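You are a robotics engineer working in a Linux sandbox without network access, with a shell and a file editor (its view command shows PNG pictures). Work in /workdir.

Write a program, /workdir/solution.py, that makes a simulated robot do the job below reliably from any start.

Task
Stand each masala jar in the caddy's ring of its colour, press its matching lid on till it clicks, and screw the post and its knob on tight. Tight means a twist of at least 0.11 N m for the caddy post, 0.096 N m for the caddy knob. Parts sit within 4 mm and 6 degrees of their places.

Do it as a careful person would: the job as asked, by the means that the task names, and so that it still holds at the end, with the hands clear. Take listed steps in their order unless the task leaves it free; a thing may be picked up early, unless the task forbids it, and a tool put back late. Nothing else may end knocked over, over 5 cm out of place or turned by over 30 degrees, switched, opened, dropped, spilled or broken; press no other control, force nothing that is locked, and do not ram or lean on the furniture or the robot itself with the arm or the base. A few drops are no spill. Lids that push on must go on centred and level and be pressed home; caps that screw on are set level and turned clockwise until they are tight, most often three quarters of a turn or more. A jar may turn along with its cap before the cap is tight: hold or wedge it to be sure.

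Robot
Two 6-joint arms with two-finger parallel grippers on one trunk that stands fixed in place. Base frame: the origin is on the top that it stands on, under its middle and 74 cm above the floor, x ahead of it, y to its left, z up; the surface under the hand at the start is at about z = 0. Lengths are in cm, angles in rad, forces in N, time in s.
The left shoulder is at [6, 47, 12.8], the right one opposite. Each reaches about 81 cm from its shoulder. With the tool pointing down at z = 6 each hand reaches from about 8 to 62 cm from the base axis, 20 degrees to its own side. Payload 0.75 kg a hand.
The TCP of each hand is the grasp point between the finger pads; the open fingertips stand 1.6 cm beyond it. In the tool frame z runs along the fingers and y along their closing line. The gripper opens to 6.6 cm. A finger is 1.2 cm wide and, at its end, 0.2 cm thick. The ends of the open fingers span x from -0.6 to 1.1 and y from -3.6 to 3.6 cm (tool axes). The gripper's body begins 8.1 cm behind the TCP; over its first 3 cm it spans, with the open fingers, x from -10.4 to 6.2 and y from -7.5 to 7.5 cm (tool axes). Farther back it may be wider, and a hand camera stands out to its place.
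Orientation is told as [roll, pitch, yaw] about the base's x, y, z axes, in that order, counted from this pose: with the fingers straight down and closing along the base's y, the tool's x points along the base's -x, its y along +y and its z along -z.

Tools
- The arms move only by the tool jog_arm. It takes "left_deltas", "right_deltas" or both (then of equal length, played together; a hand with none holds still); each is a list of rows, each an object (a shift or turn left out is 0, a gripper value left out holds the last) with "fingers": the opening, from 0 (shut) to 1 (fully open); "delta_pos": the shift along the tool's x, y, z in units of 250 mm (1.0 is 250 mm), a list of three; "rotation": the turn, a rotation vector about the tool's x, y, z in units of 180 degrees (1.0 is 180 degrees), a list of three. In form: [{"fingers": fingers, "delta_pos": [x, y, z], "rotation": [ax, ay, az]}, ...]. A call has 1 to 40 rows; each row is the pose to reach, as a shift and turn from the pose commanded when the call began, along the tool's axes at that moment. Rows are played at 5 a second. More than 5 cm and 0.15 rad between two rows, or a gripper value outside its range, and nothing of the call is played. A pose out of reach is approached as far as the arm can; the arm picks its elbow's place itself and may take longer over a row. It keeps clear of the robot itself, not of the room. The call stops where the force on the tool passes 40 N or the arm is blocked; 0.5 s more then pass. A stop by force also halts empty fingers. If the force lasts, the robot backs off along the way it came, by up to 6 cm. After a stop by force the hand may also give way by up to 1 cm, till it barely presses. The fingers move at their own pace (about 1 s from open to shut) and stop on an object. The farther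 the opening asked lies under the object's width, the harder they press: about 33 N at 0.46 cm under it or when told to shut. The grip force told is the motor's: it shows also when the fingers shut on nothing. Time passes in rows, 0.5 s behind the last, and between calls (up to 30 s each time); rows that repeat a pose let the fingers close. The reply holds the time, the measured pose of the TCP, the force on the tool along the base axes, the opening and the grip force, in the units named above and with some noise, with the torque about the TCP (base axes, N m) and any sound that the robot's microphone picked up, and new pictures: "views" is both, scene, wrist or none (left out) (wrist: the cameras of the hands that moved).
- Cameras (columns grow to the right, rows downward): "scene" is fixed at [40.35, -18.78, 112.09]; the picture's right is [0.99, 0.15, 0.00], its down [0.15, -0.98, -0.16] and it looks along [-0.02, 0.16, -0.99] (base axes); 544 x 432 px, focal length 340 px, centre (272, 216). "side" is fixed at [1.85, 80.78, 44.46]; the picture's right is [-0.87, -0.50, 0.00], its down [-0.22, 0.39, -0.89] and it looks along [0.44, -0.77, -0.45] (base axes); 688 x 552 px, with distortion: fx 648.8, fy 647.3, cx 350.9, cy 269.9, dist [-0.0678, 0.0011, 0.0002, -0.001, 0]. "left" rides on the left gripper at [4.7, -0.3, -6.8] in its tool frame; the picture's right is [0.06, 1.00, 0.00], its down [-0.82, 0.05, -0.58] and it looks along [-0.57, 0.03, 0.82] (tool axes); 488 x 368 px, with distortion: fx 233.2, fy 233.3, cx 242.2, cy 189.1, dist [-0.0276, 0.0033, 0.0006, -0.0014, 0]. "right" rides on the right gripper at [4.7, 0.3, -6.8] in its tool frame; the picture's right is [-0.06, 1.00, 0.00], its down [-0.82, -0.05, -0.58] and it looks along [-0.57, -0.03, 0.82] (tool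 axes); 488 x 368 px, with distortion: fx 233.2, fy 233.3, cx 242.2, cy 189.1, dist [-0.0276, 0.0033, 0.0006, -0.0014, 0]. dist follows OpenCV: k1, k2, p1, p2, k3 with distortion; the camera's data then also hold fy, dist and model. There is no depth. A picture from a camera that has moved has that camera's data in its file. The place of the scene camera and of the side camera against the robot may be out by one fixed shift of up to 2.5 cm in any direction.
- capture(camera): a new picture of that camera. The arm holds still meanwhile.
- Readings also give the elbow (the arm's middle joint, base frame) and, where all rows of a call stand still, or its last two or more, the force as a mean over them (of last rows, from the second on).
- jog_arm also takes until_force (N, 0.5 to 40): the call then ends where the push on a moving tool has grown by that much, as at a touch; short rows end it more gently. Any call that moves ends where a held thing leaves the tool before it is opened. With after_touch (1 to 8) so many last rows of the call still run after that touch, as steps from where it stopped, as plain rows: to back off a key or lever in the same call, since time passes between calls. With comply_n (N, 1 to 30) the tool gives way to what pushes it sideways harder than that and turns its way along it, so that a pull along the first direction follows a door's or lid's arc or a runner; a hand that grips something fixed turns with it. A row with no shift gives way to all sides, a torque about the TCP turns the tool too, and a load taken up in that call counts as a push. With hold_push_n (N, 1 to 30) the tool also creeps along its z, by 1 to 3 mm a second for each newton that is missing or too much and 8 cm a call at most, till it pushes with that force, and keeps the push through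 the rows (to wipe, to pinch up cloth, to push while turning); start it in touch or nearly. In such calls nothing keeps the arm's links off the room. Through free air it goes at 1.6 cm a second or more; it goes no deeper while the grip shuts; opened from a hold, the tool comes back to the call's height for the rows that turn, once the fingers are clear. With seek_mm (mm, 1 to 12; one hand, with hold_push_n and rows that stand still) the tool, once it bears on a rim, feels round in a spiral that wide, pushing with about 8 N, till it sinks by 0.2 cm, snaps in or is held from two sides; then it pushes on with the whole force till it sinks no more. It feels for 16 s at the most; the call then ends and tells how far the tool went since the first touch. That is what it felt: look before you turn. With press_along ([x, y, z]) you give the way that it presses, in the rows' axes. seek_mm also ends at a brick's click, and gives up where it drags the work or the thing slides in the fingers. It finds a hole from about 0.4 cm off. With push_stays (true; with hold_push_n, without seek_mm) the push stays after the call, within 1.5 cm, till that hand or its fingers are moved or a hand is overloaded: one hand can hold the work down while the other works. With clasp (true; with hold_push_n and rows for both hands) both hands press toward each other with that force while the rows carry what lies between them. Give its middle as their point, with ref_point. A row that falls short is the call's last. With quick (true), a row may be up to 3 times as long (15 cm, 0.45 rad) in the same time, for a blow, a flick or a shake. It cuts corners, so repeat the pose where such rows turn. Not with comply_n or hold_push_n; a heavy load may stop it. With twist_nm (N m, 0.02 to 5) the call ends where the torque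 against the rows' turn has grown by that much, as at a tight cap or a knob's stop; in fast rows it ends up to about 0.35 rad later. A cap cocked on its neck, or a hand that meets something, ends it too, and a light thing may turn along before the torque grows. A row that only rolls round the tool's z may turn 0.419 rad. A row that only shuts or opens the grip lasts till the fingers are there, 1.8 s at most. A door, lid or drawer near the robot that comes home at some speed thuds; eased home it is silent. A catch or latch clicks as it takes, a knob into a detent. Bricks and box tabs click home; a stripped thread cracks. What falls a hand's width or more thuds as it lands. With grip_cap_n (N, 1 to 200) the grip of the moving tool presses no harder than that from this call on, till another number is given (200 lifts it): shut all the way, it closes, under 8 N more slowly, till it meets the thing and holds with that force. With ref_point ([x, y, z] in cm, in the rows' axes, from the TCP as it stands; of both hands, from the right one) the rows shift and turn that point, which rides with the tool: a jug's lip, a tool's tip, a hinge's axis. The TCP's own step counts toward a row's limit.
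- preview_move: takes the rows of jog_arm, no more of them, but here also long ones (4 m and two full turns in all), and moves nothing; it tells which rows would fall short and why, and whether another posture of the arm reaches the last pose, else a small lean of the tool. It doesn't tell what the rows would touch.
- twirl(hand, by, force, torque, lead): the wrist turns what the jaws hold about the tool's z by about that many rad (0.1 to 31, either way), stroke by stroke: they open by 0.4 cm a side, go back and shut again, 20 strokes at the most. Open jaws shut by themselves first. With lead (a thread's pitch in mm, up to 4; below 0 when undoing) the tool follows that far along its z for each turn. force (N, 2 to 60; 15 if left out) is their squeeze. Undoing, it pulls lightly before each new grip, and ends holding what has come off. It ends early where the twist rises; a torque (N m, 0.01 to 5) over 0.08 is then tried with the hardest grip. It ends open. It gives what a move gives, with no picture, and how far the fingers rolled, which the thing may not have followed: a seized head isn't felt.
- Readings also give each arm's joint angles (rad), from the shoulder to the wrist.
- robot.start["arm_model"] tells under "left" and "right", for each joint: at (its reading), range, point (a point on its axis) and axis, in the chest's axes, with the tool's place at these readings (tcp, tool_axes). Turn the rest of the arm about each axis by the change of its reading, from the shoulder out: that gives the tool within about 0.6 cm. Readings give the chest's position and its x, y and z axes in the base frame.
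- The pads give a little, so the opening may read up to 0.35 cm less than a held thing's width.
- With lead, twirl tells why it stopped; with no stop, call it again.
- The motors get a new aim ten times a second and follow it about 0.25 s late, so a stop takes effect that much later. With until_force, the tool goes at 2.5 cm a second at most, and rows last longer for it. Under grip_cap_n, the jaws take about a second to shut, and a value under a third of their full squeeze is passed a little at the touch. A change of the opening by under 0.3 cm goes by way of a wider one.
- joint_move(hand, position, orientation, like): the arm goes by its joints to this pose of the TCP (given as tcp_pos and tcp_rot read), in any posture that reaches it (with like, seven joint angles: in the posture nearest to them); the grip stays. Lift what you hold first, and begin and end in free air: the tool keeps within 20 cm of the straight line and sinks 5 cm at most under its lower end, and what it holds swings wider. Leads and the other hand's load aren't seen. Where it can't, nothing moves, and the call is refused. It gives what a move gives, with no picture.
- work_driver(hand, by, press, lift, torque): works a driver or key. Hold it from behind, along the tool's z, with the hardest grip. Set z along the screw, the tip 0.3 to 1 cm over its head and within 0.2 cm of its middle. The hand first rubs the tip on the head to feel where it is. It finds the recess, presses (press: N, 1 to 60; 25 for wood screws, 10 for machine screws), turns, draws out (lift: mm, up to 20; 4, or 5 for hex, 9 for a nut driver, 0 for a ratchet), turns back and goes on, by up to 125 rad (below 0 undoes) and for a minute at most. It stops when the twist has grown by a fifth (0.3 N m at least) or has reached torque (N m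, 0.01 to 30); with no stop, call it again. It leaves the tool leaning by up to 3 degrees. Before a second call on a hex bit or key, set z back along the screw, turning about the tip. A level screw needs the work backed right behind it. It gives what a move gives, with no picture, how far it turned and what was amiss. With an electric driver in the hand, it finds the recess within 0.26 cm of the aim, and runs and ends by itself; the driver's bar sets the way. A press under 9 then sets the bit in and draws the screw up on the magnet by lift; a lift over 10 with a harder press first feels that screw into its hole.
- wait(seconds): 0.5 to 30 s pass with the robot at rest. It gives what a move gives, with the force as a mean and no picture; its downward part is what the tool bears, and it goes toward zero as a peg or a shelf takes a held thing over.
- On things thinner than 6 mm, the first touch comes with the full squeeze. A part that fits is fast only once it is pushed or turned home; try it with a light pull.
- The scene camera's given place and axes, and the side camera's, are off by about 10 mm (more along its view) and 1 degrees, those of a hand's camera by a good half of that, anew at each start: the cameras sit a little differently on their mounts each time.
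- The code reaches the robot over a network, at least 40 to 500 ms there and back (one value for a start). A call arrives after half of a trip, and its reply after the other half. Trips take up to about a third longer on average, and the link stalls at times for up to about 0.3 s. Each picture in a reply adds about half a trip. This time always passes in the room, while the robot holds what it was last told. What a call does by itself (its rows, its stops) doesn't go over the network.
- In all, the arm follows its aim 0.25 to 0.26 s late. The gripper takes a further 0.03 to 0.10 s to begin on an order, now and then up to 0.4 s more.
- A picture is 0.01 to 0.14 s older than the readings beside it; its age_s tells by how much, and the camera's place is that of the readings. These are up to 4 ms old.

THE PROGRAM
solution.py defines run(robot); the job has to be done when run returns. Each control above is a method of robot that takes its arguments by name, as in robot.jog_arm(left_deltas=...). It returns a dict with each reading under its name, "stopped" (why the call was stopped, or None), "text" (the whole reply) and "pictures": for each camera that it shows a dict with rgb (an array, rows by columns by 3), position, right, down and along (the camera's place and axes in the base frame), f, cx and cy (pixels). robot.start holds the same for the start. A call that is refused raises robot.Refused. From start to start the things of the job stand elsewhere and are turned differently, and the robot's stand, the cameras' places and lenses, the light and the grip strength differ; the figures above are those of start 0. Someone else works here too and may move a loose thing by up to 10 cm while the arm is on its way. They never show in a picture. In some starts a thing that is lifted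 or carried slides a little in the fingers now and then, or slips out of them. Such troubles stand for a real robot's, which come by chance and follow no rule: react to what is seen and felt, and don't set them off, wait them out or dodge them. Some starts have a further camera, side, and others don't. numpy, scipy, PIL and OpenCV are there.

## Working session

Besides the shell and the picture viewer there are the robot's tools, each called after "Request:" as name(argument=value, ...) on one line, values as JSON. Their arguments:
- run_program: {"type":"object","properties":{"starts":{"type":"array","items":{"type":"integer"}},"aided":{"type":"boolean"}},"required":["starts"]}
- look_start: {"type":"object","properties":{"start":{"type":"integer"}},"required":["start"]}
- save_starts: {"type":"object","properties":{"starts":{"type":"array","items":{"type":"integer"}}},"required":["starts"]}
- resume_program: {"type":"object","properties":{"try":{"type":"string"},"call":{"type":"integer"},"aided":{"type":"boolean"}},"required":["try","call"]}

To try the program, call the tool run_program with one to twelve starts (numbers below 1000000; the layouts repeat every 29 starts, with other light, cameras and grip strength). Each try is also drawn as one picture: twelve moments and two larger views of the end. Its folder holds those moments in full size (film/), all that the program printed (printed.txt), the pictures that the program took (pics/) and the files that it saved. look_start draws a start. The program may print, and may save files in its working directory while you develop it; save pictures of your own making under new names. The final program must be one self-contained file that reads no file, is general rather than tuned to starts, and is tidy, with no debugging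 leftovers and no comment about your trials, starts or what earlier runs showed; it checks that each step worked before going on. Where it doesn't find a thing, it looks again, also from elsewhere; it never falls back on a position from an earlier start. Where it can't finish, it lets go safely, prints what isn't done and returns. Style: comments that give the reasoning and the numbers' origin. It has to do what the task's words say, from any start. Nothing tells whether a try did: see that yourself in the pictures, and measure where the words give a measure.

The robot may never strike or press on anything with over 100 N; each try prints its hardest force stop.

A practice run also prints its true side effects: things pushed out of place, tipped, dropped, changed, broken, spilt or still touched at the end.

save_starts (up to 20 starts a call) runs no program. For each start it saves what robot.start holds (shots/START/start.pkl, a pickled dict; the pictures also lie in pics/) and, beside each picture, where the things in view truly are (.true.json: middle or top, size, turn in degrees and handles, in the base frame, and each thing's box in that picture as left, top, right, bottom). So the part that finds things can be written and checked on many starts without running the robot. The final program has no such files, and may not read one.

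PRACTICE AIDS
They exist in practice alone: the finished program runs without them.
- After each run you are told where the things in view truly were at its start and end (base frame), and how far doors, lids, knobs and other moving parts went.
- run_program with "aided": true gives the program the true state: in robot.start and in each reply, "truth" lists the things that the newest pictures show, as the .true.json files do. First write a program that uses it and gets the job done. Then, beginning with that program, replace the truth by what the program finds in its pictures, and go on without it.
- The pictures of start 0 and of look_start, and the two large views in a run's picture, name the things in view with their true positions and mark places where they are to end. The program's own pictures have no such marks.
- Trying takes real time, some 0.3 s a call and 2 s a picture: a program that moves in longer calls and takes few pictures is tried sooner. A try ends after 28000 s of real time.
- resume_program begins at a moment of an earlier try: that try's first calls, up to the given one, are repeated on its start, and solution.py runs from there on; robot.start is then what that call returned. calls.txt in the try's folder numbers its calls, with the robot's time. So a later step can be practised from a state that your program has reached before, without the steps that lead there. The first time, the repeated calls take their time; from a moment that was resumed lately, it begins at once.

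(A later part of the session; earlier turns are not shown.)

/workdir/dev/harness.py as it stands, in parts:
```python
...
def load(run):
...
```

```bash
cd /workdir; cat src/b_view.py src/e_find.py; cat dev/watch.py dev/driver.py dev/e.sh
```

```text
# ---------------------------------------------------------------- pictures

# Three edges of a finger's silhouette as the hand camera sees them, each from its first to its
# second point: tool x, y beyond half the opening, tool z.  Triangulated from several openings.
FINGER_EDGES = np.array([[[1.31, 1.33, -0.98], [0.82, 0.135, 1.59]],
                         [[0.62, -0.01, 1.62], [-0.10, -0.01, 1.64]],
                         [[-0.35, 0.04, 1.17], [-2.65, 0.68, -5.05]]])


def finger_outline(opening):
    """Points along both fingers' silhouettes, and tangents, in the tool frame."""
    points, tangents = [], []
    for mirror in (-1, 1):
        for (first, last), count in zip(FINGER_EDGES + [0, opening / 2, 0], (14, 6, 20)):
            points.append(np.linspace(first, last, count) * [1, mirror, 1])
            tangents.append(np.tile((last - first) * [1, mirror, 1] * mirror, (count, 1)))
    return np.vstack(points), np.vstack(tangents)


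class View:
    """A picture with the place and axes of its camera."""

    def __init__(self, picture):
        self.rgb = np.ascontiguousarray(picture["rgb"])
        self.eye = np.array(picture["position"], float)
        self.axes = Rotation.from_matrix(np.array(
            [picture["right"], picture["down"], picture["along"]], float).T).as_matrix()
        self.focal = np.array([picture["f"], picture.get("fy", picture["f"])])
        self.middle = np.array([picture["cx"], picture["cy"]]) - 0.5   # pixel centres are whole
        self.lens = np.array(picture.get("dist", np.zeros(5)), float)
        lab = cv2.cvtColor(self.rgb.astype(np.float32) / 255, cv2.COLOR_RGB2Lab)
        self.lab = lab * np.float32([1.0, 1.5, 1.5])   # colour counts more than shading
        self.clear = np.zeros(self.rgb.shape[:2], np.float32)
        self.clear[4:-4, 4:-4] = 1

    def pixels(self, local):
        """Where points given in the camera's own frame show in the picture."""
        depth = np.maximum(local[..., 2], 1e-3)
        x, y = np.clip(local[..., 0] / depth, -3, 3), np.clip(local[..., 1] / depth, -3, 3)
        r2 = np.minimum(x * x + y * y, 4)
        k1, k2, p1, p2, _ = self.lens
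        gain = 1 + r2 * (k1 + r2 * k2)
        return np.stack([x * gain + 2 * p1 * x * y + p2 * (r2 + 2 * x * x),
                         y * gain + 2 * p2 * x * y + p1 * (r2 + 2 * y * y)], -1) * self.focal + self.middle

    def project(self, points):
        return self.pixels((points - self.eye) @ self.axes)

    def normals(self, points, tangents):
        """Pixels of outline points and the outline's unit normals there."""
        at = self.project(points)
        along = unit(self.project(points + 0.01 * tangents) - at)
        return at, np.stack([along[..., 1], -along[..., 0]], -1)

    def without(self, things):
        """The same view, less what lies behind some things: each a shape, its place and its axes."""
        view = copy.copy(self)
        view.clear = self.clear.copy()
        for shape, place, axes in things:
            points = shape.hull(place, axes)
            ahead = points[(points - self.eye) @ self.axes[:, 2] > 1]
            if len(ahead):
                cv2.fillConvexPoly(view.clear, cv2.convexHull(np.int32(self.project(ahead))), 0)
        return view

    def mask_fingers(self, tcp, axes, opening):
        """Leave out the fingers and all that lies outward of them, with a margin of 4 px."""
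        for mirror in (-1, 1):
            edges = (FINGER_EDGES + [0, opening / 2, 0]) * [1, mirror, 1]
            corners = self.project(tcp + edges.reshape(-1, 3) @ axes.T)
            far = 600 * np.array([mirror, 0])
            foot = 3 * corners[-1] - 2 * corners[-2]
            tip = [corners[2, 0], corners[1, 1] - 2]
            polygon = np.int32([corners[0] + far, *corners[:2], tip, *corners[2:], foot, foot + far])
            cv2.fillPoly(self.clear, [polygon], 0)
            cv2.polylines(self.clear, [polygon], True, 0, 7)


def sample(image, at):
    """Bilinear samples of an image at an array of pixels; zero outside it."""
    flat = at.reshape(-1, 2).astype(np.float32)
    padded = np.zeros((len(flat) // 1024 + 1, 1024, 2), np.float32)   # remap takes no long rows
    padded.reshape(-1, 2)[:len(flat)] = flat
    values = cv2.remap(image, padded, None, cv2.INTER_LINEAR)
    return values.reshape((-1,) + image.shape[2:])[:len(flat)].reshape(at.shape[:-1] + image.shape[2:])


def seen_colours(views, points):
    """The RGB values at some points of the room, from all views that show them."""
    pixels = [sample(view.rgb, at)[sample(view.clear, at) > 0.5] for view in views for at in [view.project(points)]]
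    return np.vstack(pixels) + 1.0 if sum(map(len, pixels)) else np.ones((1, 3))


def find_edges(view, at, normals, window, least=2.5):
    """The strongest edge near each pixel, sought along its normal: pixels and which were found."""
    steps = np.arange(-window - 1, window + 1.01, 0.5)
    across = at[:, None] + normals[:, None] * steps[:, None]
    profile = sample(view.lab, across)
    slope = np.linalg.norm(profile[:, 2:] - profile[:, :-2], axis=2)
    steps = steps[1:-1]
    peak = (slope[:, 1:-1] >= slope[:, :-2]) & (slope[:, 1:-1] > slope[:, 2:])
    peak &= sample(view.clear, across[:, 2:-2]) > 0.5
    merit = peak * np.sqrt(slope[:, 1:-1]) * np.exp(-0.5 * (steps[1:-1] / (0.8 * window)) ** 2)
    rows, best = np.arange(len(at)), merit.argmax(1) + 1
    before, top, after = slope[rows, best - 1], slope[rows, best], slope[rows, best + 1]
    shift = steps[best] + 0.25 * (before - after) / np.minimum(before - 2 * top + after, -1e-6)
    found = (merit.max(1) > 0) & (top > least)
    return at + normals * np.where(found, shift, 0)[:, None], found


def climb(score, spread, rounds=7, tries=500):
    """Maximise score(rows of parameters) by random search that narrows on the best so far."""
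    generator = np.random.default_rng(0)
    best, spread = np.zeros(len(spread)), np.array(spread, float)
    for _ in range(rounds):
        rows = best + generator.normal(size=(tries, len(spread))) * spread
        rows[0] = best
        scores = score(rows)
        best, spread = rows[scores.argmax()], spread * 0.6
    return best, scores.max()


class Fit:
    """A model's pose as found in pictures, with the edge pixels that bear it out."""

    def __init__(self, place, axes):
        self.place, self.axes = np.array(place, float), axes
        self.matches = []    # per view: model points, their edge pixels, normals
        self.support = 0.0   # share of the visible outline that lies on an edge
        self.count = 0
        self.spread = np.full(6, np.inf)


WIDE = (12, 10, 8, 6, 5, 4, 3, 2, 2)   # search windows, in px, for a rough first guess


def fit_outline(views, outline, place, axes, slack, windows=(5, 4, 3, 2, 2), hidden=None):
    """Move a model till its outline lies on the pictures' edges.

    outline(eye) gives points and tangents in the model's frame.  slack holds the standard
    deviations of the first guess: three shifts and three turns, along the base axes.
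    """
    slack = np.maximum(np.array(slack, float), 1e-5)
    change = np.zeros(6)
    fit = Fit(place, axes)
    for window in windows:
        fit.matches, visible = [], 0
        for view in views:
            points, tangents = outline(fit.axes.T @ (view.eye - fit.place))
            world = fit.place + points @ fit.axes.T
            at, normals = view.normals(world, tangents @ fit.axes.T)
            shown = sample(view.clear, at) > 0.5
            if hidden is not None:
                shown &= ~hidden(view.eye, world)
            edge, found = find_edges(view, at, normals, window)
            found &= shown
            visible += shown.sum()
            fit.matches.append((points[found], edge[found], normals[found]))

        def misses(x):
            moved = turn(x[3:]) @ axes
            return np.concatenate([((view.project(place + x[:3] + points @ moved.T) - edge) * normals).sum(1)
                                   for view, (points, edge, normals) in zip(views, fit.matches)])

        miss = misses(change)
        slopes = np.array([(misses(change + step) - miss) / 1e-4 for step in np.eye(6) * 1e-4]).T
        step, scale = np.zeros(6), max(0.5, window / 4)
        for _ in range(6):   # reweighted least squares, so that false edges count little
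            weight = 1 / (scale ** 2 + (miss + slopes @ step) ** 2)
            stiffness = slopes.T @ (slopes * weight[:, None]) + np.diag(slack ** -2)
            step = -np.linalg.solve(stiffness, slopes.T @ (weight * miss) + change / slack ** 2)
        change += step
        fit.place, fit.axes = place + change[:3], turn(change[3:]) @ axes
    close = np.abs(misses(change)) < 0.8
    ends = np.cumsum([len(points) for points, _, _ in fit.matches])
    fit.matches = [tuple(part[keep] for part in match)
                   for match, keep in zip(fit.matches, np.split(close, ends[:-1]))]
    fit.count, fit.support = close.sum(), close.sum() / max(visible, 1)
    fit.spread = np.sqrt(np.diag(np.linalg.inv(stiffness)))
    return fit



# ---------------------------------------------------------------- finding the parts

def edge_field(view):
    """Each pixel's edge direction as a doubled angle: near length 1 on a clear edge, 0 if plain."""
    smooth = cv2.GaussianBlur(view.lab, (0, 0), 0.7)
    gx, gy = (cv2.Sobel(smooth, cv2.CV_32F, *order) / 8 for order in ((1, 0), (0, 1)))
    xx, yy, xy = (cv2.GaussianBlur((a * b).sum(2), (0, 0), 0.8) for a, b in ((gx, gx), (gy, gy), (gx, gy)))
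    grain = 1.2   # Lab units per pixel; the wood's grain and the sensor's noise stay below it
    return np.dstack([(xx - yy) / (xx + yy + grain ** 2), 2 * xy / (xx + yy + grain ** 2), view.clear])


@functools.lru_cache(None)
def coarse_outline(shape, distance, height):
    points, tangents = shape.outline(np.array([distance + 0.1, 0, height]), 0.55)
    return np.float32(points), np.float32(unit(tangents))


def outline_match(view, field, shape, places, ups):
    """For a part at each place, its axis along each of `ups`: its outline's summed match with
    the edges, and the visible share, both as fractions of the whole outline."""
    match, share = np.zeros((2, len(places)), np.float32)
    away = view.eye - places
    height = (away * ups).sum(1)
    aside = away - height[:, None] * ups
    bands = 2 * np.round((np.linalg.norm(aside, axis=1) + 1j * height) / 2)   # one outline serves 2 cm
    shown = sample(view.clear, view.project(places + shape.height / 2 * ups)) > 0.5
    shown &= (np.linalg.norm(away, axis=1) < 58) & (-away @ view.axes[:, 2] > 4)
    for band in np.unique(bands[shown]):
        chosen = np.flatnonzero(shown & (bands == band))
        points, tangents = coarse_outline(shape, band.real, band.imag)
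        facing, up = unit(aside[chosen]), ups[chosen]
        to_camera = np.float32(np.stack([facing, np.cross(up, facing), up], 1) @ view.axes)
        local, along = points @ to_camera - np.float32(away[chosen] @ view.axes)[:, None], tangents @ to_camera
        dx, dy = (along[..., i] * local[..., 2] - along[..., 2] * local[..., i] for i in (0, 1))
        cos, sin, clear = np.moveaxis(sample(field, view.pixels(local)), -1, 0)
        agreement = (cos * (dy * dy - dx * dx) - sin * 2 * dx * dy) / (dx * dx + dy * dy + 1e-9)
        match[chosen], share[chosen] = (agreement * clear).mean(1), clear.mean(1)
    return match, share


def scan(views, shapes, low, high):
    """Parts that stand on the table between two corners: (score, shape, place), best first.

    All views vote on one grid.  Where two finds overlap, the better one stays.
    """
    pitch = min(view.eye[2] for view in views) / 90   # about 2.5 px
    grid = np.moveaxis(np.mgrid[low[0]:high[0]:pitch, low[1]:high[1]:pitch, 0.2:1], 0, -1)[:, :, 0]
    fields, places, finds = [edge_field(view) for view in views], grid.reshape(-1, 3), []
    for shape in shapes:
        votes, weight = 0, 0.25   # a place seen only in part, or once, counts for less
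        for view, field in zip(views, fields):
            match, share = np.reshape(outline_match(view, field, shape, places, 0 * places + UP), (2, *grid.shape[:2]))
            votes, weight = votes + cv2.dilate(match, np.ones((3, 3))), weight + share
        score = cv2.GaussianBlur(votes / weight, (0, 0), 0.8)
        peaks = (score >= cv2.dilate(score, np.ones((9, 9)))) & (score > 0.2)
        finds += [(value, shape, place) for value, place in zip(score[peaks], grid[peaks])]
    kept = []
    for value, shape, place in sorted(finds, key=lambda find: -find[0]):
        if all(apart(place, other) > 0.9 * (shape.radius + rival.radius) for _, rival, other in kept):
            kept.append((value, shape, place))
    return kept


def rummage(views, shape, colour, low, high, could_rest):
    """The likeliest poses of a part that may lie askew or on its side, its middle between two corners.

    Random poses are tried on blurred edges; the best 300 then climb on ever sharper ones.  Left
    out are those in which it could not rest, and those upside down, which the hand could not right.
    """
    generator, fields = np.random.default_rng(0), [edge_field(view) for view in views]
    maps = [np.dstack([colour_maps(view, 0.5)[colour] if colour else view.clear, view.clear]) for view in views]

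    def coloured(middles):
        own, clear = sum(sample(layers, view.project(middles)) for view, layers in zip(views, maps)).T
        return own / (clear + 0.5)

    def scores(middles, ups, blur):
        places = middles - shape.height / 2 * ups
        match, share = np.sum([outline_match(view, cv2.GaussianBlur(field, (0, 0), blur), shape, places, ups)
                               for view, field in zip(views, fields)], 0)
        return match / (share + 1) * (0.5 + coloured(middles)) * (could_rest(shape, places, ups) & (ups[:, 2] > -0.5))

    middles = generator.uniform(low, high, (int(40 * np.prod(high - low)), 3))
    middles = middles[np.argsort(-coloured(middles) * generator.uniform(0.3, 1, len(middles)))[:150000]]
    ups = unit(generator.normal(size=middles.shape) + 1.3 * UP)
    best = np.argsort(-scores(middles, ups, 3))[:300]
    for jitter in 0.5 * 0.75 ** np.arange(8):
        noise = generator.normal(size=(2, 30, len(best), 3)) * jitter * (np.arange(30) > 0)[:, None, None]
        middles = (middles[best] + noise[0]).reshape(-1, 3)
        ups = unit(ups[best] + noise[1] / max(shape.radius, shape.height / 2)).reshape(-1, 3)
        merit = scores(middles, ups, 0.5 + 4 * jitter).reshape(30, -1)
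        best = (merit.argmax(0) * len(best) + np.arange(len(best)))[np.argsort(-merit.max(0))]
    kept = []
    for middle, up in zip(middles[best], ups[best]):
        if all(np.linalg.norm(middle - other[0]) + 2 * np.linalg.norm(up - other[1]) > 1.5 for other in kept):
            kept.append((middle, up))
    return [(middle - shape.height / 2 * up, tipped(up)) for middle, up in kept[:12]]


def find_wall(views, middle):
    """The x of the table's back edge, 34 to 40 cm behind the caddy: the line, to both sides of
    the card, across which the colour changes most."""
    grid = np.moveaxis(np.mgrid[32:42:0.25, -60:61:2, 0:1], 0, -1)[:, :, 0]
    grid, change = grid[:, np.abs(grid[0, :, 1]) > 24] + middle * [1, 1, 0], 0
    for view in views:
        lab, clear = (sample(image, view.project(grid)) for image in (view.lab, view.clear))
        change = change + ((lab[4:] - lab[:-4]) * (clear[4:] * clear[:-4])[..., None]).sum(1)
    return grid[2 + np.linalg.norm(change, axis=1).argmax(), 0, 0]


def fit_close(view, shape, place):
    """A standing part in a view from between the fingers, where a guess that is 4 mm off already
    lies beyond the search windows."""
    best = max((fit_outline([view], shape.sharp_outline, place + shift, LEVEL, [0.2, 0.2, 0.2, 0, 0, 0], WIDE)
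                for shift in np.mgrid[-1:2, -1:2, -1:2].reshape(3, -1).T * 0.35), key=lambda fit: fit.support)
    return fit_outline([view], shape.outline, best.place, LEVEL, [0.1, 0.1, 0.1, 0, 0, 0], (3, 2, 2))


def colour_misses(views, white, shape, place, axes=LEVEL):
    """How far a part's colour is from each of the eight, on a wheel of hue with white in its middle.

    The palest two fifths of its pixels are left out: a jar's bottom mirrors the lamp.
    """
    inside = np.vstack([circles(z * UP[None], 0.8 * np.interp(z, shape.z, shape.r), 12)[0]
                        for z in np.linspace(0.1, 0.9, 7) * shape.height])
    pixels = seen_colours(views, place + inside @ axes.T) / white
    paleness = pixels.min(1) / pixels.max(1)
    rgb = np.median(pixels[paleness <= np.quantile(paleness, 0.6)], 0)
    hue, saturation, _ = cv2.cvtColor(np.float32(rgb)[None, None], cv2.COLOR_RGB2HSV)[0, 0]
    wheel = np.array([s * np.exp(1j * np.radians(h)) for h, s in [(hue, saturation), *SHADES.values()]])
    return 1.5 * np.abs(wheel[1:] - wheel[0])
"""Development wrappers: log calls, fits and steps, draw overlays, write checkpoints."""
from harness import *
import sol, traceback
from sol import *
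from dv import draw
STATE={}
def log(*a): print(*a,file=STATE['f'],flush=True)
def truth_of(part,p):
    T=[t for t in STATE['rec'].truth or [] if t['name'].endswith(part.shape.name)]
    if not T: return ''
    t=min(T,key=lambda t:apart(np.array(t['centre']),p)); return 'true %s tilt %s'%(t['centre'],t['tilt'])
def install(rec):
    STATE['rec']=rec; STATE['f']=open('detail.txt','w')
    if STATE.get('done'): return
    STATE['done']=True
    fo=sol.fit_outline
    def fit(views,outline,place,axes,slack,*a,**k):
        f=fo(views,outline,place,axes,slack,*a,**k); who=sys._getframe(1).f_code.co_name
        if who=='locate': STATE.setdefault('fits',[]).append(f)
        if who not in('match_rings','match_fingers','fit','<genexpr>','locate'):
            n=STATE['rec'].n; log('  [%d] fit %s: d %s turn %s sup %.2f n %d sd %s'%(n,who,f.place-place,np.degrees(turn_vector(f.axes@np.array(axes).T)),f.support,f.count,(10*f.spread[:3])))
            v=views[0]; P=f.place+outline(f.axes.T@(v.eye-f.place))[0]@f.axes.T
            key=(n,id(v.rgb)); im=STATE['im'] if STATE.get('key')==key else None
            im=draw(v,P,2,(0,255,255) if who!='fit_caddy' else (255,255,0),im); STATE['key'],STATE['im']=key,im
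            os.makedirs('ov',exist_ok=True); cv2.imwrite('ov/%03d.jpg'%n,im)
        return f
    sol.fit_outline=fit
    st=sol.Arm.steer
    def steer(self,point,goal,axes,**k):
        r=st(self,point,goal,axes,**k); m=self.at(point)-goal
        if m[2]<-50: m[2]+=99
        u=heading(bearing(goal-self.shoulder)); h=[l for l in self.reply['text'].split('\n') if 'heard' in l]
        log('  [%d] steer r %.2f t %.2f z %.2f ang %.3f F %s'%(STATE['rec'].n,m@u,m@np.cross(UP,u),m[2],np.linalg.norm(turn_vector(axes@self.pose[1].T)),self.reply[self.side+'_force']),*h)
        return r
    sol.Arm.steer=steer
    def wrapm(name):
        f=getattr(sol.Job,name)
        def g(self,*a,**k):
            rec=STATE['rec']; rec.tag=name
            log('[%d t=%s] %s'%(rec.n,max(x.reply['t'] for x in self.arms),name),*[getattr(x,'name',getattr(x,'side','')) for x in a])
            if name=='trip': pickle.dump(self,open('state_%d.pkl'%rec.n,'wb'))
            try: r=f(self,*a,**k)
            except Trouble as e:
                log('  TROUBLE in',name,e); raise
            if name=='plan': log('  plan',r[0].side,'lean %.2f yaws %.2f %.2f'%r[1:4],'from',a[0].place,'wait',r[4])
            if name=='pick' and r: log('  width',a[0].opening,'grip',a[0].reply[a[0].side+'_grip_force'])
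            if name=='find_thread': log('  on stud z %.2f'%(a[0].at(a[0].foot)[2]-a[1][2]))
            if name=='check_seat': log('  seat off',a[1].seat-self.seat_of(a[1]),'tilt %.1f'%np.degrees(tilt(a[1].axes)),truth_of(a[1],a[1].place))
            return r
        setattr(sol.Job,name,g)
    bo=sol.Job.bring_over
    def bring(self,arm,*a,**k):
        r=bo(self,arm,*a,**k); T=STATE['rec'].truth or []; sh=arm.load.shape
        c=[t for t in T if 'caddy' in t['name']]
        if sh is LID and c:
            g=np.array(c[0]['centre'])+(r[0]-arm.caddy[0]); lid=min([t for t in T if t['name'].endswith('lid')] or c,key=lambda t:apart(np.array(t['centre']),g)); jar=min([t for t in T if t['name'].endswith('jar')] or c,key=lambda t:apart(np.array(t['centre']),g))
            e=[x for x in STATE['seen'] if x[0]==arm.side][-1]
            log('  true lid-jar',np.array(lid['centre'])-jar['centre'],'thought',e[1]-r[0],'tilt',lid['tilt'])
        return r
    sol.Job.bring_over=bring
    ml=sol.Job.measure_load; STATE['seen']=[]
    def mload(self,arm,*a,**k):
        f0,a0=arm.foot,arm.load_axes
        r=ml(self,arm,*a,**k); STATE['seen'].append((arm.side,r[1])); n=STATE['rec'].n; v=a[0]
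        log('  [%d] load: d %s turn %s'%(n,arm.foot-f0,np.degrees(turn_vector(arm.load_axes@a0.T))),'foot',arm.foot,'at',r[1])
        im=draw(v,r[1]+r[0].outline(r[2].T@(v.eye-r[1]))[0]@r[2].T,2,(255,0,255)); STATE['key'],STATE['im']=(n,id(v.rgb)),im
        os.makedirs('ov',exist_ok=True); cv2.imwrite('ov/%03d.jpg'%n,im)
        return r
    sol.Job.measure_load=mload
    lc=sol.Job.locate
    def locate(self,arm,views,part,low,high):
        STATE['fits']=[]; t0=time.time(); r=lc(self,arm,views,part,low,high); n=STATE['rec'].n
        log('  [%d] locate %s %s %.1fs'%(n,part.name,r,time.time()-t0),' '.join('%.2f/%d'%(f.support,f.count) for f in STATE['fits']))
        f=max(STATE['fits'],key=lambda f:f.support); pl,ax=(part.place,part.axes) if r else (f.place,f.axes); mid=pl+ax[:,2]*part.shape.height/2
        log('     middle',mid,'tilt %.0f'%np.degrees(tilt(ax)),truth_of(part,mid))
        os.makedirs('ov',exist_ok=True); cv2.imwrite('ov/%03d_loc.jpg'%n,np.hstack([draw(v,pl+part.shape.outline(ax.T@(v.eye-pl))[0]@ax.T,1,(0,255,255) if r else (0,0,255)) for v in views[:4]]))
        return r
    sol.Job.locate=locate
    rg=sol.Job.regrip
    def regrip(self,arm,goal):
        p=arm.load; log('  stroke end: tw %.3f z %.2f'%(arm.twist,arm.at(arm.foot)[2]-goal[2]),arm.reply['stopped']); r=rg(self,arm,goal); log('  regrip z %.2f width %.2f foot %s'%(p.place[2]-goal[2],arm.opening,arm.foot),[(t['centre'],t['yaw']) for t in STATE['rec'].truth or [] if 'caddy' in t['name']]); return r
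    sol.Job.regrip=regrip
    rl=sol.Arm.roll
    def roll(self,point,axes,angle,*a,**k):
        r=rl(self,point,axes,angle,*a,**k)
        if self.load: log('  [%d] roll %.2f of %.2f tw %.3f'%(STATE['rec'].n,r,angle,self.twist))
        return r
    sol.Arm.roll=roll
    for n in ('trip','plan','pick','put_down','bring_over','stand_jar','press_lid','find_thread','screw','check_seat','search','recover','find_caddy'):
        if hasattr(sol.Job,n): wrapm(n)
sol.Shape.__reduce__=lambda s:(shape_named,(s.name,))
def shape_named(n): return getattr(sol,n.upper())
def resume(robot,run,n):
    rec,job=restore(robot,run,n); job.robot=rec
    for a in job.arms: a.robot=rec; a.clicked=False; a.picture=getattr(a,"picture",None)
    for a in job.arms: a.lean=getattr(a,'lean',None); a.adrift=getattr(a,'adrift',False)
    job.bench.wall=getattr(job.bench,"wall",74.)
    for p in job.bench.parts: p.fast=getattr(p,'fast',False); p.troubles=getattr(p,"troubles",0); p.blanks=getattr(p,"blanks",[]); p.lost=getattr(p,'lost',False); p.trips=getattr(p,'trips',0)
    install(rec); return rec,job
import sys; sys.path.insert(0,'/workdir/dev')
from watch import *
def run(robot):
    rec=Rec(robot); install(rec); sol.run(rec)
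#!/bin/bash
cd /workdir; PYTHONPATH=dev:$PYTHONPATH python3 -c "from ed import *; import sys; exec(sys.stdin.read())" && bash dev/build.sh
```

```bash
cd /workdir; ls runs/044_start128 | head -20; cat runs/044_start128/printed.txt | tail -30; grep -n "TROUBLE\|plan \|trip" runs/044_start128/detail.txt | tail -50; cat /tmp/d0.txt | tail -30
```

```text
calls.txt
detail.txt
film
film.png
log0000.pkl
log0113.pkl
log0287.pkl
ov
pics
printed.txt
replies.txt
solution.py
state_110.pkl
state_123.pkl
state_140.pkl
state_163.pkl
state_175.pkl
state_192.pkl
state_209.pkl
state_223.pkl
Trying again: the left arm fell short of its aim.
Trying again: the left arm fell short of its aim.
Trying again: the left arm stopped: stopped in row 3 (left hand): the force on the tool passed its limit at 40 N (the readings are from after the stop); the commanded pose is now the measured one.
Trying again: no hand can get at the post and its seat.
Trying again: no hand can get at the post and its seat.
Trying again: no hand can get at the post and its seat.
Trying again: no hand can get at the post and its seat.
Trying again: no hand can get at the post and its seat.
Not done: post, knob.
399:[267 t=497.1] trip yellow lid
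400:[267 t=497.1] plan yellow lid
401:  plan right lean -0.15 yaws 0.28 0.72 from [ 21.422 -42.528   0.2  ] wait None
426:[283 t=526.0] trip green lid
427:[283 t=526.0] plan green lid
428:  plan right lean 0.00 yaws -0.19 1.13 from [ 36.528 -52.844   0.2  ] wait None
452:[297 t=550.8] trip purple lid
453:[297 t=550.8] plan purple lid
454:  plan right lean 0.00 yaws -0.51 0.80 from [ 15.895 -63.529   0.2  ] wait None
478:[311 t=576.6] trip orange lid
479:[311 t=576.6] plan orange lid
480:  plan left lean 0.00 yaws -0.63 -1.40 from [32.699 27.714  0.2  ] wait [14.    0.05  0.  ]
495:[324 t=600.1] trip orange lid
496:[324 t=600.1] plan orange lid
497:  plan right lean 0.00 yaws 1.40 0.99 from [14.18  -0.184  0.032] wait None
522:[340 t=630.0] trip post
523:[340 t=630.0] plan post
524:  plan left lean 0.55 yaws -3.50 -1.40 from [12.022 36.36   0.2  ] wait [14.    0.05  0.  ]
531:  TROUBLE in pick the left arm fell short of its aim
532:  TROUBLE in trip the left arm fell short of its aim
534:[350 t=651.8] trip post
535:[350 t=651.8] plan post
536:  plan left lean 0.55 yaws -3.49 -1.40 from [12.124 36.348  0.14 ] wait [14.    0.05  0.  ]
543:  TROUBLE in pick the left arm fell short of its aim
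544:  TROUBLE in trip the left arm fell short of its aim
546:[360 t=665.2] trip post
547:[360 t=665.2] plan post
548:  plan left lean 0.55 yaws 1.38 -1.40 from [11.967 36.391  0.067] wait [14.    0.05  0.  ]
560:  TROUBLE in put_down the left arm stopped: stopped in row 3 (left hand): the force on the tool passed its limit at 40 N (the readings are from after the stop); the commanded pose is now the measured one
561:  TROUBLE in trip the left arm stopped: stopped in row 3 (left hand): the force on the tool passed its limit at 40 N (the readings are from after the stop); the commanded pose is now the measured one
563:[376 t=692.1] trip post
567:[380 t=706.5] plan post
568:  TROUBLE in plan no hand can get at the post and its seat
569:  TROUBLE in trip no hand can get at the post and its seat
571:[380 t=706.5] trip post
575:[383 t=725.0] plan post
576:  TROUBLE in plan no hand can get at the post and its seat
577:  TROUBLE in trip no hand can get at the post and its seat
579:[383 t=725.0] trip post
583:[386 t=743.5] plan post
584:  TROUBLE in plan no hand can get at the post and its seat
585:  TROUBLE in trip no hand can get at the post and its seat
587:[386 t=743.5] trip post
591:[389 t=761.6] plan post
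592:  TROUBLE in plan no hand can get at the post and its seat
593:  TROUBLE in trip no hand can get at the post and its seat
595:[389 t=761.6] trip post
599:[392 t=779.6] plan post
600:  TROUBLE in plan no hand can get at the post and its seat
601:  TROUBLE in trip no hand can get at the post and its seat
```

```bash
cd /workdir; sed -n 522,575p runs/044_start128/detail.txt; grep -n "^\[34[1-9]\]\|^34[1-9]" runs/044_start128/replies.txt | head; sed -n 340,378p runs/044_start128/calls.txt; cat dev/harness.py; cat /tmp/d0.txt | head
```

```text
[340 t=630.0] trip post
[340 t=630.0] plan post
  plan left lean 0.55 yaws -3.50 -1.40 from [12.022 36.36   0.2  ] wait [14.    0.05  0.  ]
[341 t=635.7] pick left post 
  [342] fit refit: d [-0.06  -0.103 -0.129] turn [ 0.  0. -0.] sup 0.84 n 113 sd [0.468 0.159 0.505]
  [344] steer r 0.07 t -0.03 z 0.17 ang 0.024 F [0.7, 0.0, 1.8]
  [344] fit refit: d [ 0.045 -0.025  0.069] turn [ 0.  0. -0.] sup 0.87 n 109 sd [0.298 0.103 0.256]
  [345] steer r 0.17 t -0.18 z 1.32 ang 0.008 F [0.0, -0.7, 2.0]
  [346] steer r 0.16 t -0.22 z 1.91 ang 0.007 F [0.2, 0.3, 2.3]
  TROUBLE in pick the left arm fell short of its aim
  TROUBLE in trip the left arm fell short of its aim
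[347 t=648.8] recover
[350 t=651.8] trip post
[350 t=651.8] plan post
  plan left lean 0.55 yaws -3.49 -1.40 from [12.124 36.348  0.14 ] wait [14.    0.05  0.  ]
[350 t=651.8] pick left post 
  [352] fit refit: d [-0.127  0.109 -0.027] turn [ 0. -0. -0.] sup 0.85 n 111 sd [0.536 0.177 0.565]
  [354] steer r -0.05 t -0.12 z 0.03 ang 0.007 F [0.5, -0.3, 2.5]
  [354] fit refit: d [-0.165  0.057 -0.106] turn [ 0. -0. -0.] sup 0.82 n 101 sd [0.313 0.107 0.256]
  [355] steer r 0.10 t 0.00 z 1.53 ang 0.009 F [0.7, -0.8, 1.1]
  [356] steer r 0.08 t -0.00 z 2.11 ang 0.009 F [0.1, 0.2, 2.6]
  TROUBLE in pick the left arm fell short of its aim
  TROUBLE in trip the left arm fell short of its aim
[357 t=662.2] recover
[360 t=665.2] trip post
[360 t=665.2] plan post
  plan left lean 0.55 yaws 1.38 -1.40 from [11.967 36.391  0.067] wait [14.    0.05  0.  ]
[360 t=665.2] pick left post 
  [363] fit refit: d [ 0.086 -0.074  0.144] turn [ 0. -0. -0.] sup 0.78 n 98 sd [0.102 0.556 0.57 ]
  [365] steer r -0.16 t 0.09 z -0.18 ang 0.004 F [0.3, -3.3, 0.3]
  [365] fit refit: d [ 0.018  0.099 -0.152] turn [0. 0. 0.] sup 0.80 n 97 sd [0.059 0.33  0.26 ]
  [366] steer r -0.09 t 0.16 z 1.06 ang 0.016 F [-0.3, 0.2, 2.7]
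  [367] steer r -0.09 t 0.17 z 1.64 ang 0.016 F [-0.2, -1.2, 2.4]
  [368] steer r -0.10 t 0.18 z 1.63 ang 0.014 F [0.1, -1.0, 2.4]
  [369] steer r -0.14 t 0.19 z -0.09 ang 0.009 F [-0.5, 2.0, 0.2]
  [370] steer r -0.18 t 0.09 z -0.16 ang 0.006 F [0.2, 2.2, -0.2]
  width 1.67 grip 32.3
[371 t=686.4] put_down left  
  TROUBLE in put_down the left arm stopped: stopped in row 3 (left hand): the force on the tool passed its limit at 40 N (the readings are from after the stop); the commanded pose is now the measured one
  TROUBLE in trip the left arm stopped: stopped in row 3 (left hand): the force on the tool passed its limit at 40 N (the readings are from after the stop); the commanded pose is now the measured one
[373 t=689.3] recover
[376 t=692.1] trip post
[376 t=692.1] search post
  [380] locate post True 5.5s 0.82/315 0.82/315 0.41/167 0.38/160 0.42/163 0.38/149 0.44/190 0.29/126 0.50/188 0.28/114 0.32/138 0.47/181 0.43/41
     middle [15.15  42.033  1.312] tilt 94 
[380 t=706.5] plan post
  TROUBLE in plan no hand can get at the post and its seat
  TROUBLE in trip no hand can get at the post and its seat
[380 t=706.5] recover
[380 t=706.5] trip post
[380 t=706.5] search post
  [383] locate post True 6.0s 0.84/323 0.38/160 0.48/203 0.40/161 0.60/231 0.46/196 0.46/180 0.34/146 0.36/155 0.36/159 0.35/155 0.34/147 0.38/34
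     middle [15.183 42.019  1.313] tilt 94 
[383 t=725.0] plan post
342:341 t=635.7 plan jog_arm {'right_deltas': 12} | [36.91, -46.17, 22.73] [0.019, -0.033, 0.047] F[2.5, 1.1, -0.8] T[-0.04, -0.1, 0.01] w3.26 g0.0 | 
343:342 t=643.3 pick jog_arm {'left_deltas': 33, 'views': 'wrist'} | [15.28, 35.54, 19.7] [0.03, -0.581, 2.775] F[2.5, -1.1, -1.1] T[-0.03, -0.15, -0.02] w6.57 g0.2 | 
344:343 t=644.7 pick jog_arm {'left_deltas': 1} | [12.37, 36.74, 16.06] [0.031, -0.583, 2.774] F[2.6, -1.4, 1.9] T[0.09, 0.03, -0.02] w3.58 g0.1 | 
345:344 t=645.9 pick jog_arm {'left_deltas': 3, 'views': 'wrist'} | [12.26, 36.41, 14.68] [0.035, -0.572, 2.772] F[0.7, 0.0, 1.8] T[0.14, 0.09, -0.04] w3.58 g0.0 | 
346:345 t=647.2 pick jog_arm {'left_deltas': 3} | [12.25, 36.17, 10.39] [0.026, -0.588, 2.781] F[0.0, -0.7, 2.0] T[0.09, 0.1, -0.03] w3.58 g0.1 | left hand out of reach, approached as far as the arm can: row 3 (row 3: the arm would meet the robot's body; short by 1.3 cm and 0.0 rad)
347:346 t=648.0 pick jog_arm {'left_deltas': 1} | [12.21, 36.16, 10.38] [0.026, -0.588, 2.777] F[0.2, 0.3, 2.3] T[0.03, 0.08, -0.03] w3.58 g0.1 | left hand out of reach, approached as far as the arm can: row 1 (row 1: the arm would meet the robot's body; short by 1.9 cm and 0.0 rad)
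348:347 t=648.8 pick jog_arm {'left_deltas': 1} | [12.21, 36.16, 10.37] [0.026, -0.588, 2.777] F[0.5, -0.3, 2.8] T[0.05, 0.07, -0.05] w3.58 g0.1 | left hand out of reach, approached as far as the arm can: row 1 (row 1: the arm would meet the robot's body; short by 1.9 cm and 0.0 rad)
349:348 t=649.6 recover jog_arm {'left_deltas': 1} | [12.2, 36.17, 10.36] [0.026, -0.588, 2.777] F[0.0, -0.2, 1.8] T[0.04, 0.07, -0.01] w3.58 g0.1 | 
350:349 t=650.8 recover jog_arm {'left_deltas': 1} | [11.9, 35.47, 10.42] [0.061, -0.586, 2.754] F[-3.0, -8.9, 2.4] T[-0.1, -0.02, -0.06] w6.1 g0.1 | 
340 630.0 s jog_arm
341 635.7 s jog_arm
342 643.3 s jog_arm
343 644.7 s jog_arm
344 645.9 s jog_arm
345 647.2 s jog_arm
346 648.0 s jog_arm
347 648.8 s jog_arm
348 649.6 s jog_arm
349 650.8 s jog_arm
350 651.8 s jog_arm
351 654.8 s joint_move
352 657.2 s jog_arm
353 658.1 s jog_arm
354 659.3 s jog_arm
355 660.6 s jog_arm
356 661.4 s jog_arm
357 662.2 s jog_arm
358 663.0 s jog_arm
359 664.2 s jog_arm
360 665.2 s jog_arm
361 668.3 s joint_move
362 677.0 s jog_arm
363 678.6 s jog_arm
364 679.5 s jog_arm
365 680.8 s jog_arm
366 682.0 s jog_arm
367 682.8 s jog_arm
368 683.6 s jog_arm
369 684.4 s jog_arm
370 685.2 s jog_arm
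371 686.4 s jog_arm
372 687.5 s joint_move
373 689.3 s jog_arm
374 690.1 s jog_arm
375 691.1 s jog_arm
376 692.1 s jog_arm
377 692.9 s joint_move
378 698.6 s jog_arm
import sys,os,pickle,time,copy
sys.path.insert(0,'/workdir/dev')
import numpy as np, sol
np.set_printoptions(precision=2,suppress=True,linewidth=200)
class Rec:
    """robot proxy: counts and logs the calls"""
    def __init__(s,robot,n=0):
        s._r=robot; s.start=robot.start; s.Refused=robot.Refused; s.n=n; s.tag=''; s.f=None; s.tx=open('replies.txt','w'); s.dump('start',{},robot.start); s.truth=robot.start.get('truth')
    def dump(s,name,kw,r):
        e=dict(r); e.update(call=name,kw=kw,tag=s.tag,n=s.n)
        if s.f is None or s.f.tell()>30e6: s.f=open('log%04d.pkl'%s.n,'wb')
        pickle.dump(e,s.f); s.f.flush()
        k={a:(len(b) if a.endswith('deltas') else b) for a,b in kw.items()}
        h='left' if 'left_deltas' in kw or kw.get('hand')=='left' else 'right'
        extra=[l for l in r['text'].split('\n') if not l.startswith(('left_','right_','chest','t:','left joints','right joints'))] if name!='start' else []
        s.tx.write('%d t=%s %s %s %s | %s %s F%s T%s w%s g%s | %s\n'%(s.n,r.get('t'),s.tag,name,k,r.get(h+'_tcp_pos'),r.get(h+'_tcp_rot'),r.get(h+'_force'),r.get(h+'_ft_torque'),r.get(h+'_width'),r.get(h+'_grip_force'),' / '.join(extra))); s.tx.flush()
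    def __getattr__(s,name):
        if name.startswith('__'): raise AttributeError(name)
        f=getattr(s._r,name)
        def call(**kw):
            s.n+=1; r=f(**kw); s.dump(name,kw,r); s.truth=r.get('truth') or s.truth; return r
        return call
    def __reduce__(s): return (str,('robot',))
def checkpoint(rec,state,name=''):
    pickle.dump(state,open('state_%d.pkl'%rec.n,'wb')); print('checkpoint',rec.n,name,flush=True)
def restore(robot,run,n):
    return Rec(robot,n),pickle.load(open('/workdir/runs/%s/state_%d.pkl'%(run,n),'rb'))
def load(run):
    import glob; out=[]
    for name in sorted(glob.glob('/workdir/runs/%s/log*.pkl'%run)):
        f=open(name,'rb')
        while True:
            try: out.append(pickle.load(f))
            except Exception: break
    return out
```

View /workdir/runs/044_start128/film.png

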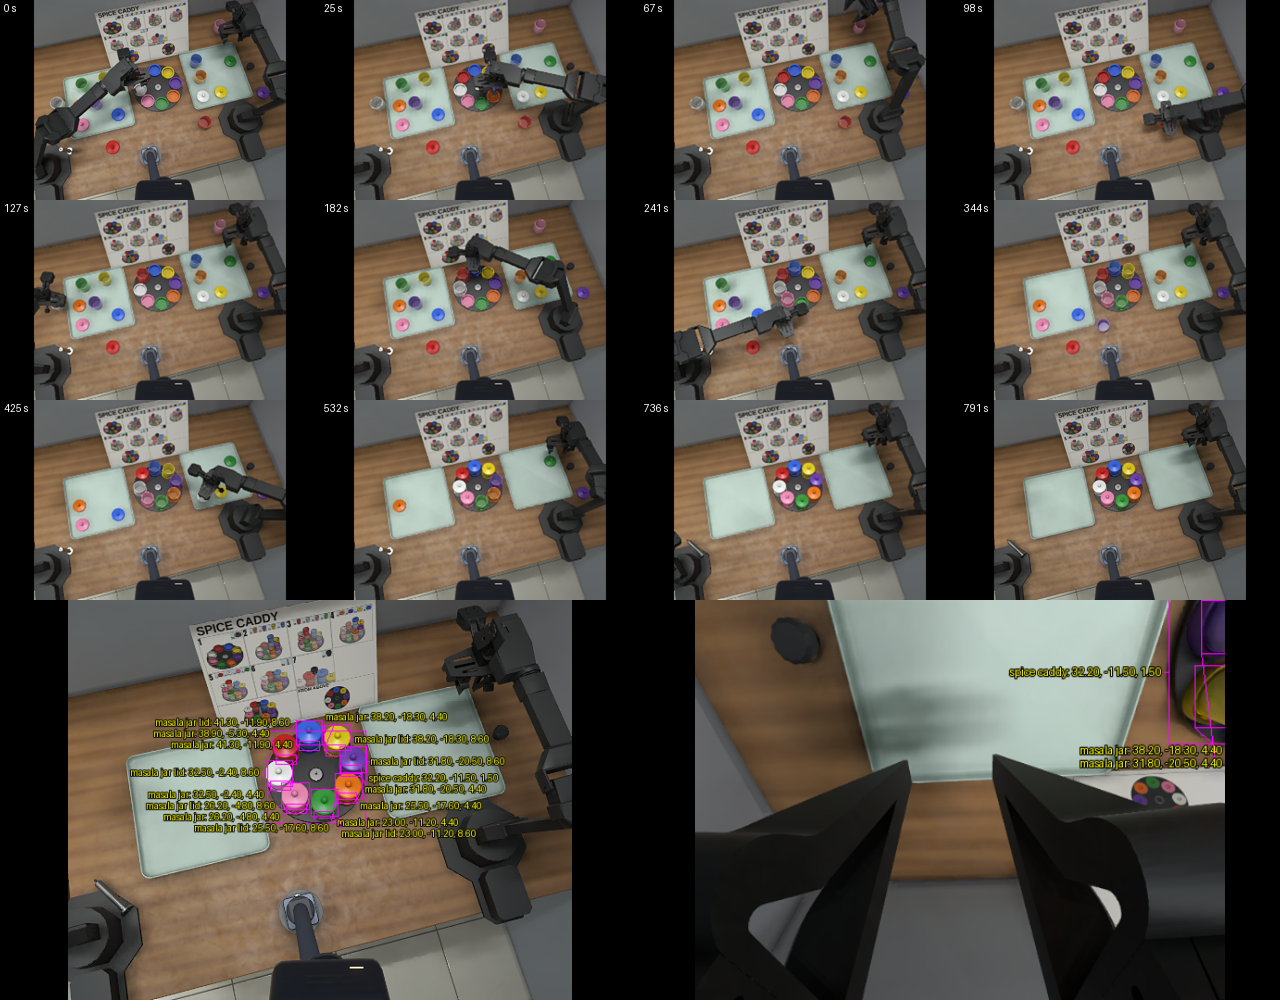

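```bash
cd /workdir; sed -n 362,379p runs/044_start128/replies.txt | cut -c1-420; cat > /tmp/a.py <<'EOF'
import sys; sys.path.insert(0,'/workdir/dev')
from harness import *
L=load('044_start128')
for e in L:
    if 344<=e['n']<=347 or 366<=e['n']<=374:
        print(e['n'],e['call'],np.array(e['left_joint angles']),e['left_tcp_pos'],e['left_elbow'], {k:v for k,v in e['kw'].items() if not k.endswith('deltas')})
        if e['n']==373:
            for r in e['kw']['left_deltas'][:6]: print('   ',np.array(r['delta_pos'])*25,np.array(r['rotation'])*np.pi)
EOF
python3 /tmp/a.py; ls runs/044_start128/pics | tail -30; ls runs/044_start128/ov | tail
```

```text
361 t=668.3 pick joint_move {'hand': 'left', 'position': [12.127726028235239, 36.35684640535513, 17.458222613028592], 'like': [0.705, -0.415, 0.0, 2.299, 0.218, 1.813, -2.787], 'orientation': [0.0238758034359432, -0.5869465734266643, 2.7806075610483463]} | [12.0, 36.4, 17.08] [0.018, -0.599, 2.787] F[-0.3, -0.7, -2.2] T[-0.13, -0.07, 0.05] w6.28 g0.0 | 
362 t=677.0 pick jog_arm {'left_deltas': 40} | [11.14, 33.8, 21.27] [0.162, -0.57, 1.215] F[-0.1, 3.3, -0.3] T[0.12, 0.06, 0.03] w6.58 g0.0 | 
363 t=678.6 pick jog_arm {'left_deltas': 5, 'views': 'wrist'} | [11.18, 33.44, 19.52] [0.047, -0.583, 1.379] F[0.8, -0.4, 1.8] T[0.18, 0.02, 0.02] w6.58 g0.1 | 
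364 t=679.5 pick jog_arm {'left_deltas': 1} | [11.52, 35.79, 16.23] [0.058, -0.595, 1.374] F[-0.1, -3.4, 0.7] T[0.03, 0.03, 0.06] w3.56 g0.1 | 
365 t=680.8 pick jog_arm {'left_deltas': 3, 'views': 'wrist'} | [11.74, 36.34, 14.48] [0.044, -0.576, 1.38] F[0.3, -3.3, 0.3] T[0.13, 0.06, 0.04] w3.56 g0.0 | 
366 t=682.0 pick jog_arm {'left_deltas': 3} | [11.87, 36.43, 10.07] [0.037, -0.567, 1.38] F[-0.3, 0.2, 2.7] T[0.12, 0.06, 0.07] w3.56 g0.0 | left hand out of reach, approached as far as the arm can: row 3 (row 3: the arm would meet the robot's body; short by 0.9 cm and 0.0 rad)
367 t=682.8 pick jog_arm {'left_deltas': 1} | [11.87, 36.44, 10.05] [0.037, -0.567, 1.38] F[-0.2, -1.2, 2.4] T[0.15, 0.1, 0.06] w3.56 g0.0 | left hand out of reach, approached as far as the arm can: row 1 (row 1: the arm would meet the robot's body; short by 1.7 cm and 0.017 rad)
368 t=683.6 pick jog_arm {'left_deltas': 1} | [11.87, 36.45, 10.04] [0.037, -0.569, 1.38] F[0.1, -1.0, 2.4] T[0.13, 0.06, 0.05] w3.56 g0.0 | left hand out of reach, approached as far as the arm can: row 1 (row 1: the arm would meet the robot's body; short by 1.7 cm and 0.017 rad)
369 t=684.4 pick jog_arm {'left_deltas': 1} | [11.87, 36.48, 9.95] [0.037, -0.573, 1.383] F[-0.5, 2.0, 0.2] T[0.0, 0.05, 0.0] w3.56 g0.2 | 
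370 t=685.2 pick jog_arm {'left_deltas': 1} | [11.76, 36.46, 9.88] [0.037, -0.577, 1.384] F[0.2, 2.2, -0.2] T[0.06, -0.01, -0.03] w3.56 g0.0 | 
371 t=686.4 pick jog_arm {'left_deltas': 1} | [11.75, 36.38, 9.92] [0.033, -0.576, 1.388] F[0.2, 1.4, 0.3] T[0.02, 0.0, -0.03] w1.67 g32.3 | 
372 t=687.5 put_down joint_move {'hand': 'left', 'position': [11.679425510220693, 35.72666170702479, 5.832861277303813], 'like': [1.368, -0.298, 0.0, 2.456, -0.176, 1.538, 2.82], 'orientation': [0.03392245587561904, -0.5929382048663256, 1.3975535174955374]} | [11.8, 36.08, 8.88] [0.036, -0.588, 1.377] F[-0.4, -1.0, -0.4] T[-0.14, -0.01, -0.02] w1.63 g32.3 | stops so far: 1, the hardest at 40 N / stopped (left hand): 
373 t=689.3 put_down jog_arm {'left_deltas': 31, 'views': 'wrist'} | [11.74, 36.25, 13.27] [0.046, -0.601, 1.379] F[0.4, -0.2, 2.8] T[0.1, -0.01, 0.0] w0.0 g25.2 | stops so far: 2, the hardest at 40 N / stopped in row 3 (left hand): the force on the tool passed its limit at 40 N (the readings are from after the stop); the commanded pose is now the measured one
374 t=690.1 recover jog_arm {'left_deltas': 1} | [11.74, 36.26, 13.26] [0.047, -0.6, 1.379] F[0.5, 0.2, 1.6] T[0.04, -0.03, 0.0] w0.0 g25.0 | stops so far: 2, the hardest at 40 N
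375 t=691.1 recover jog_arm {'left_deltas': 1} | [11.74, 36.27, 13.25] [0.047, -0.6, 1.379] F[-0.5, -1.0, 2.7] T[0.08, -0.02, 0.0] w1.31 g0.1 | stops so far: 2, the hardest at 40 N
376 t=692.1 recover jog_arm {'left_deltas': 2} | [11.66, 36.31, 19.65] [0.058, -0.616, 1.375] F[-1.2, -1.1, -2.6] T[-0.12, 0.01, 0.0] w1.31 g0.1 | stops so far: 2, the hardest at 40 N
377 t=692.9 search joint_move {'hand': 'left', 'position': [11.719920239918231, 36.26801641761181, 20.244761825331278], 'like': [1.368, -0.412, 0.0, 2.21, -0.183, 1.936, 2.747], 'orientation': [0.049606905672094914, -0.5996164059064514, 1.3738770841921337]} | [11.68, 36.37, 19.85] [0.058, -0.616, 1.373] F[0.1, -0.7, -2.1] T[-0.14, 0.02, 0.0] w1.31 g0.0 | stops so far: 2, the hardest at 40 N
378 t=698.6 search jog_arm {'left_deltas': 25, 'views': 'wrist'} | [9.11, 41.38, 25.0] [-0.017, 0.047, -1.056] F[0.7, -0.1, 2.4] T[0.13, 0.07, 0.07] w6.55 g0.0 | stops so far: 2, the hardest at 40 N
344 jog_arm [ 0.7  -0.4   0.    2.36  0.21  1.72 -2.83] [12.26, 36.41, 14.68] [1.07, 51.01, 42.89] {'views': 'wrist'}
345 jog_arm [ 0.7  -0.3   0.    2.44  0.21  1.55 -2.86] [12.25, 36.17, 10.39] [3.6, 49.25, 43.4] {}
346 jog_arm [ 0.71 -0.3   0.    2.44  0.21  1.55 -2.86] [12.21, 36.16, 10.38] [3.6, 49.25, 43.4] {}
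347 jog_arm [ 0.71 -0.3   0.    2.44  0.21  1.55 -2.86] [12.21, 36.16, 10.37] [3.6, 49.25, 43.4] {}
366 jog_arm [ 1.36 -0.31  0.    2.46 -0.18  1.54  2.81] [11.87, 36.43, 10.07] [5.44, 50.38, 43.24] {}
367 jog_arm [ 1.36 -0.31  0.    2.46 -0.18  1.54  2.81] [11.87, 36.44, 10.05] [5.44, 50.38, 43.24] {}
368 jog_arm [ 1.36 -0.31  0.    2.46 -0.18  1.54  2.81] [11.87, 36.45, 10.04] [5.44, 50.38, 43.24] {}
369 jog_arm [ 1.36 -0.3   0.    2.46 -0.18  1.54  2.81] [11.87, 36.48, 9.95] [5.22, 50.41, 43.04] {}
370 jog_arm [ 1.37 -0.3   0.    2.46 -0.18  1.54  2.81] [11.76, 36.46, 9.88] [5.33, 50.31, 43.4] {}
371 jog_arm [ 1.37 -0.3   0.    2.46 -0.18  1.54  2.82] [11.75, 36.38, 9.92] [5.33, 50.31, 43.4] {}
372 joint_move [ 1.37 -0.25  0.    2.46 -0.18  1.5   2.83] [11.8, 36.08, 8.88] [5.88, 48.39, 43.31] {'hand': 'left', 'position': [11.679425510220693, 35.72666170702479, 5.832861277303813], 'like': [1.368, -0.298, 0.0, 2.456, -0.176, 1.538, 2.82], 'orientation': [0.03392245587561904, -0.5929382048663256, 1.3975535174955374]}
373 jog_arm [ 1.37 -0.34  0.    2.37 -0.18  1.69  2.79] [11.74, 36.25, 13.27] [5.34, 51.47, 43.22] {'views': 'wrist'}
    [-2.65  0.16 -3.94] [-0.  0.  0.]
    [-5.29  0.33 -7.88] [-0.    0.    0.01]
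    [ -7.94   0.47 -11.81] [-0.    0.    0.01]
    [-10.59   0.61 -15.75] [-0.    0.    0.01]
    [-10.59   0.61 -15.75] [-0.    0.    0.01]
    [ -9.08   0.15 -15.95] [0.01 0.05 0.14]
374 jog_arm [ 1.37 -0.34  0.    2.37 -0.18  1.69  2.79] [11.74, 36.26, 13.26] [5.34, 51.47, 43.22] {}
425_left.json
425_left.png
426_left.json
426_left.png
427_left.json
427_left.png
428_left.json
428_left.png
429_left.json
429_left.png
430_left.json
430_left.png
431_left.json
431_left.png
433_left.json
433_left.png
434_left.json
434_left.png
435_left.json
435_left.png
436_left.json
436_left.png
437_left.json
437_left.png
438_left.json
438_left.png
439_left.json
439_left.png
441_left.json
441_left.png
344.jpg
352.jpg
354.jpg
363.jpg
365.jpg
380_loc.jpg
383_loc.jpg
386_loc.jpg
389_loc.jpg
392_loc.jpg
```

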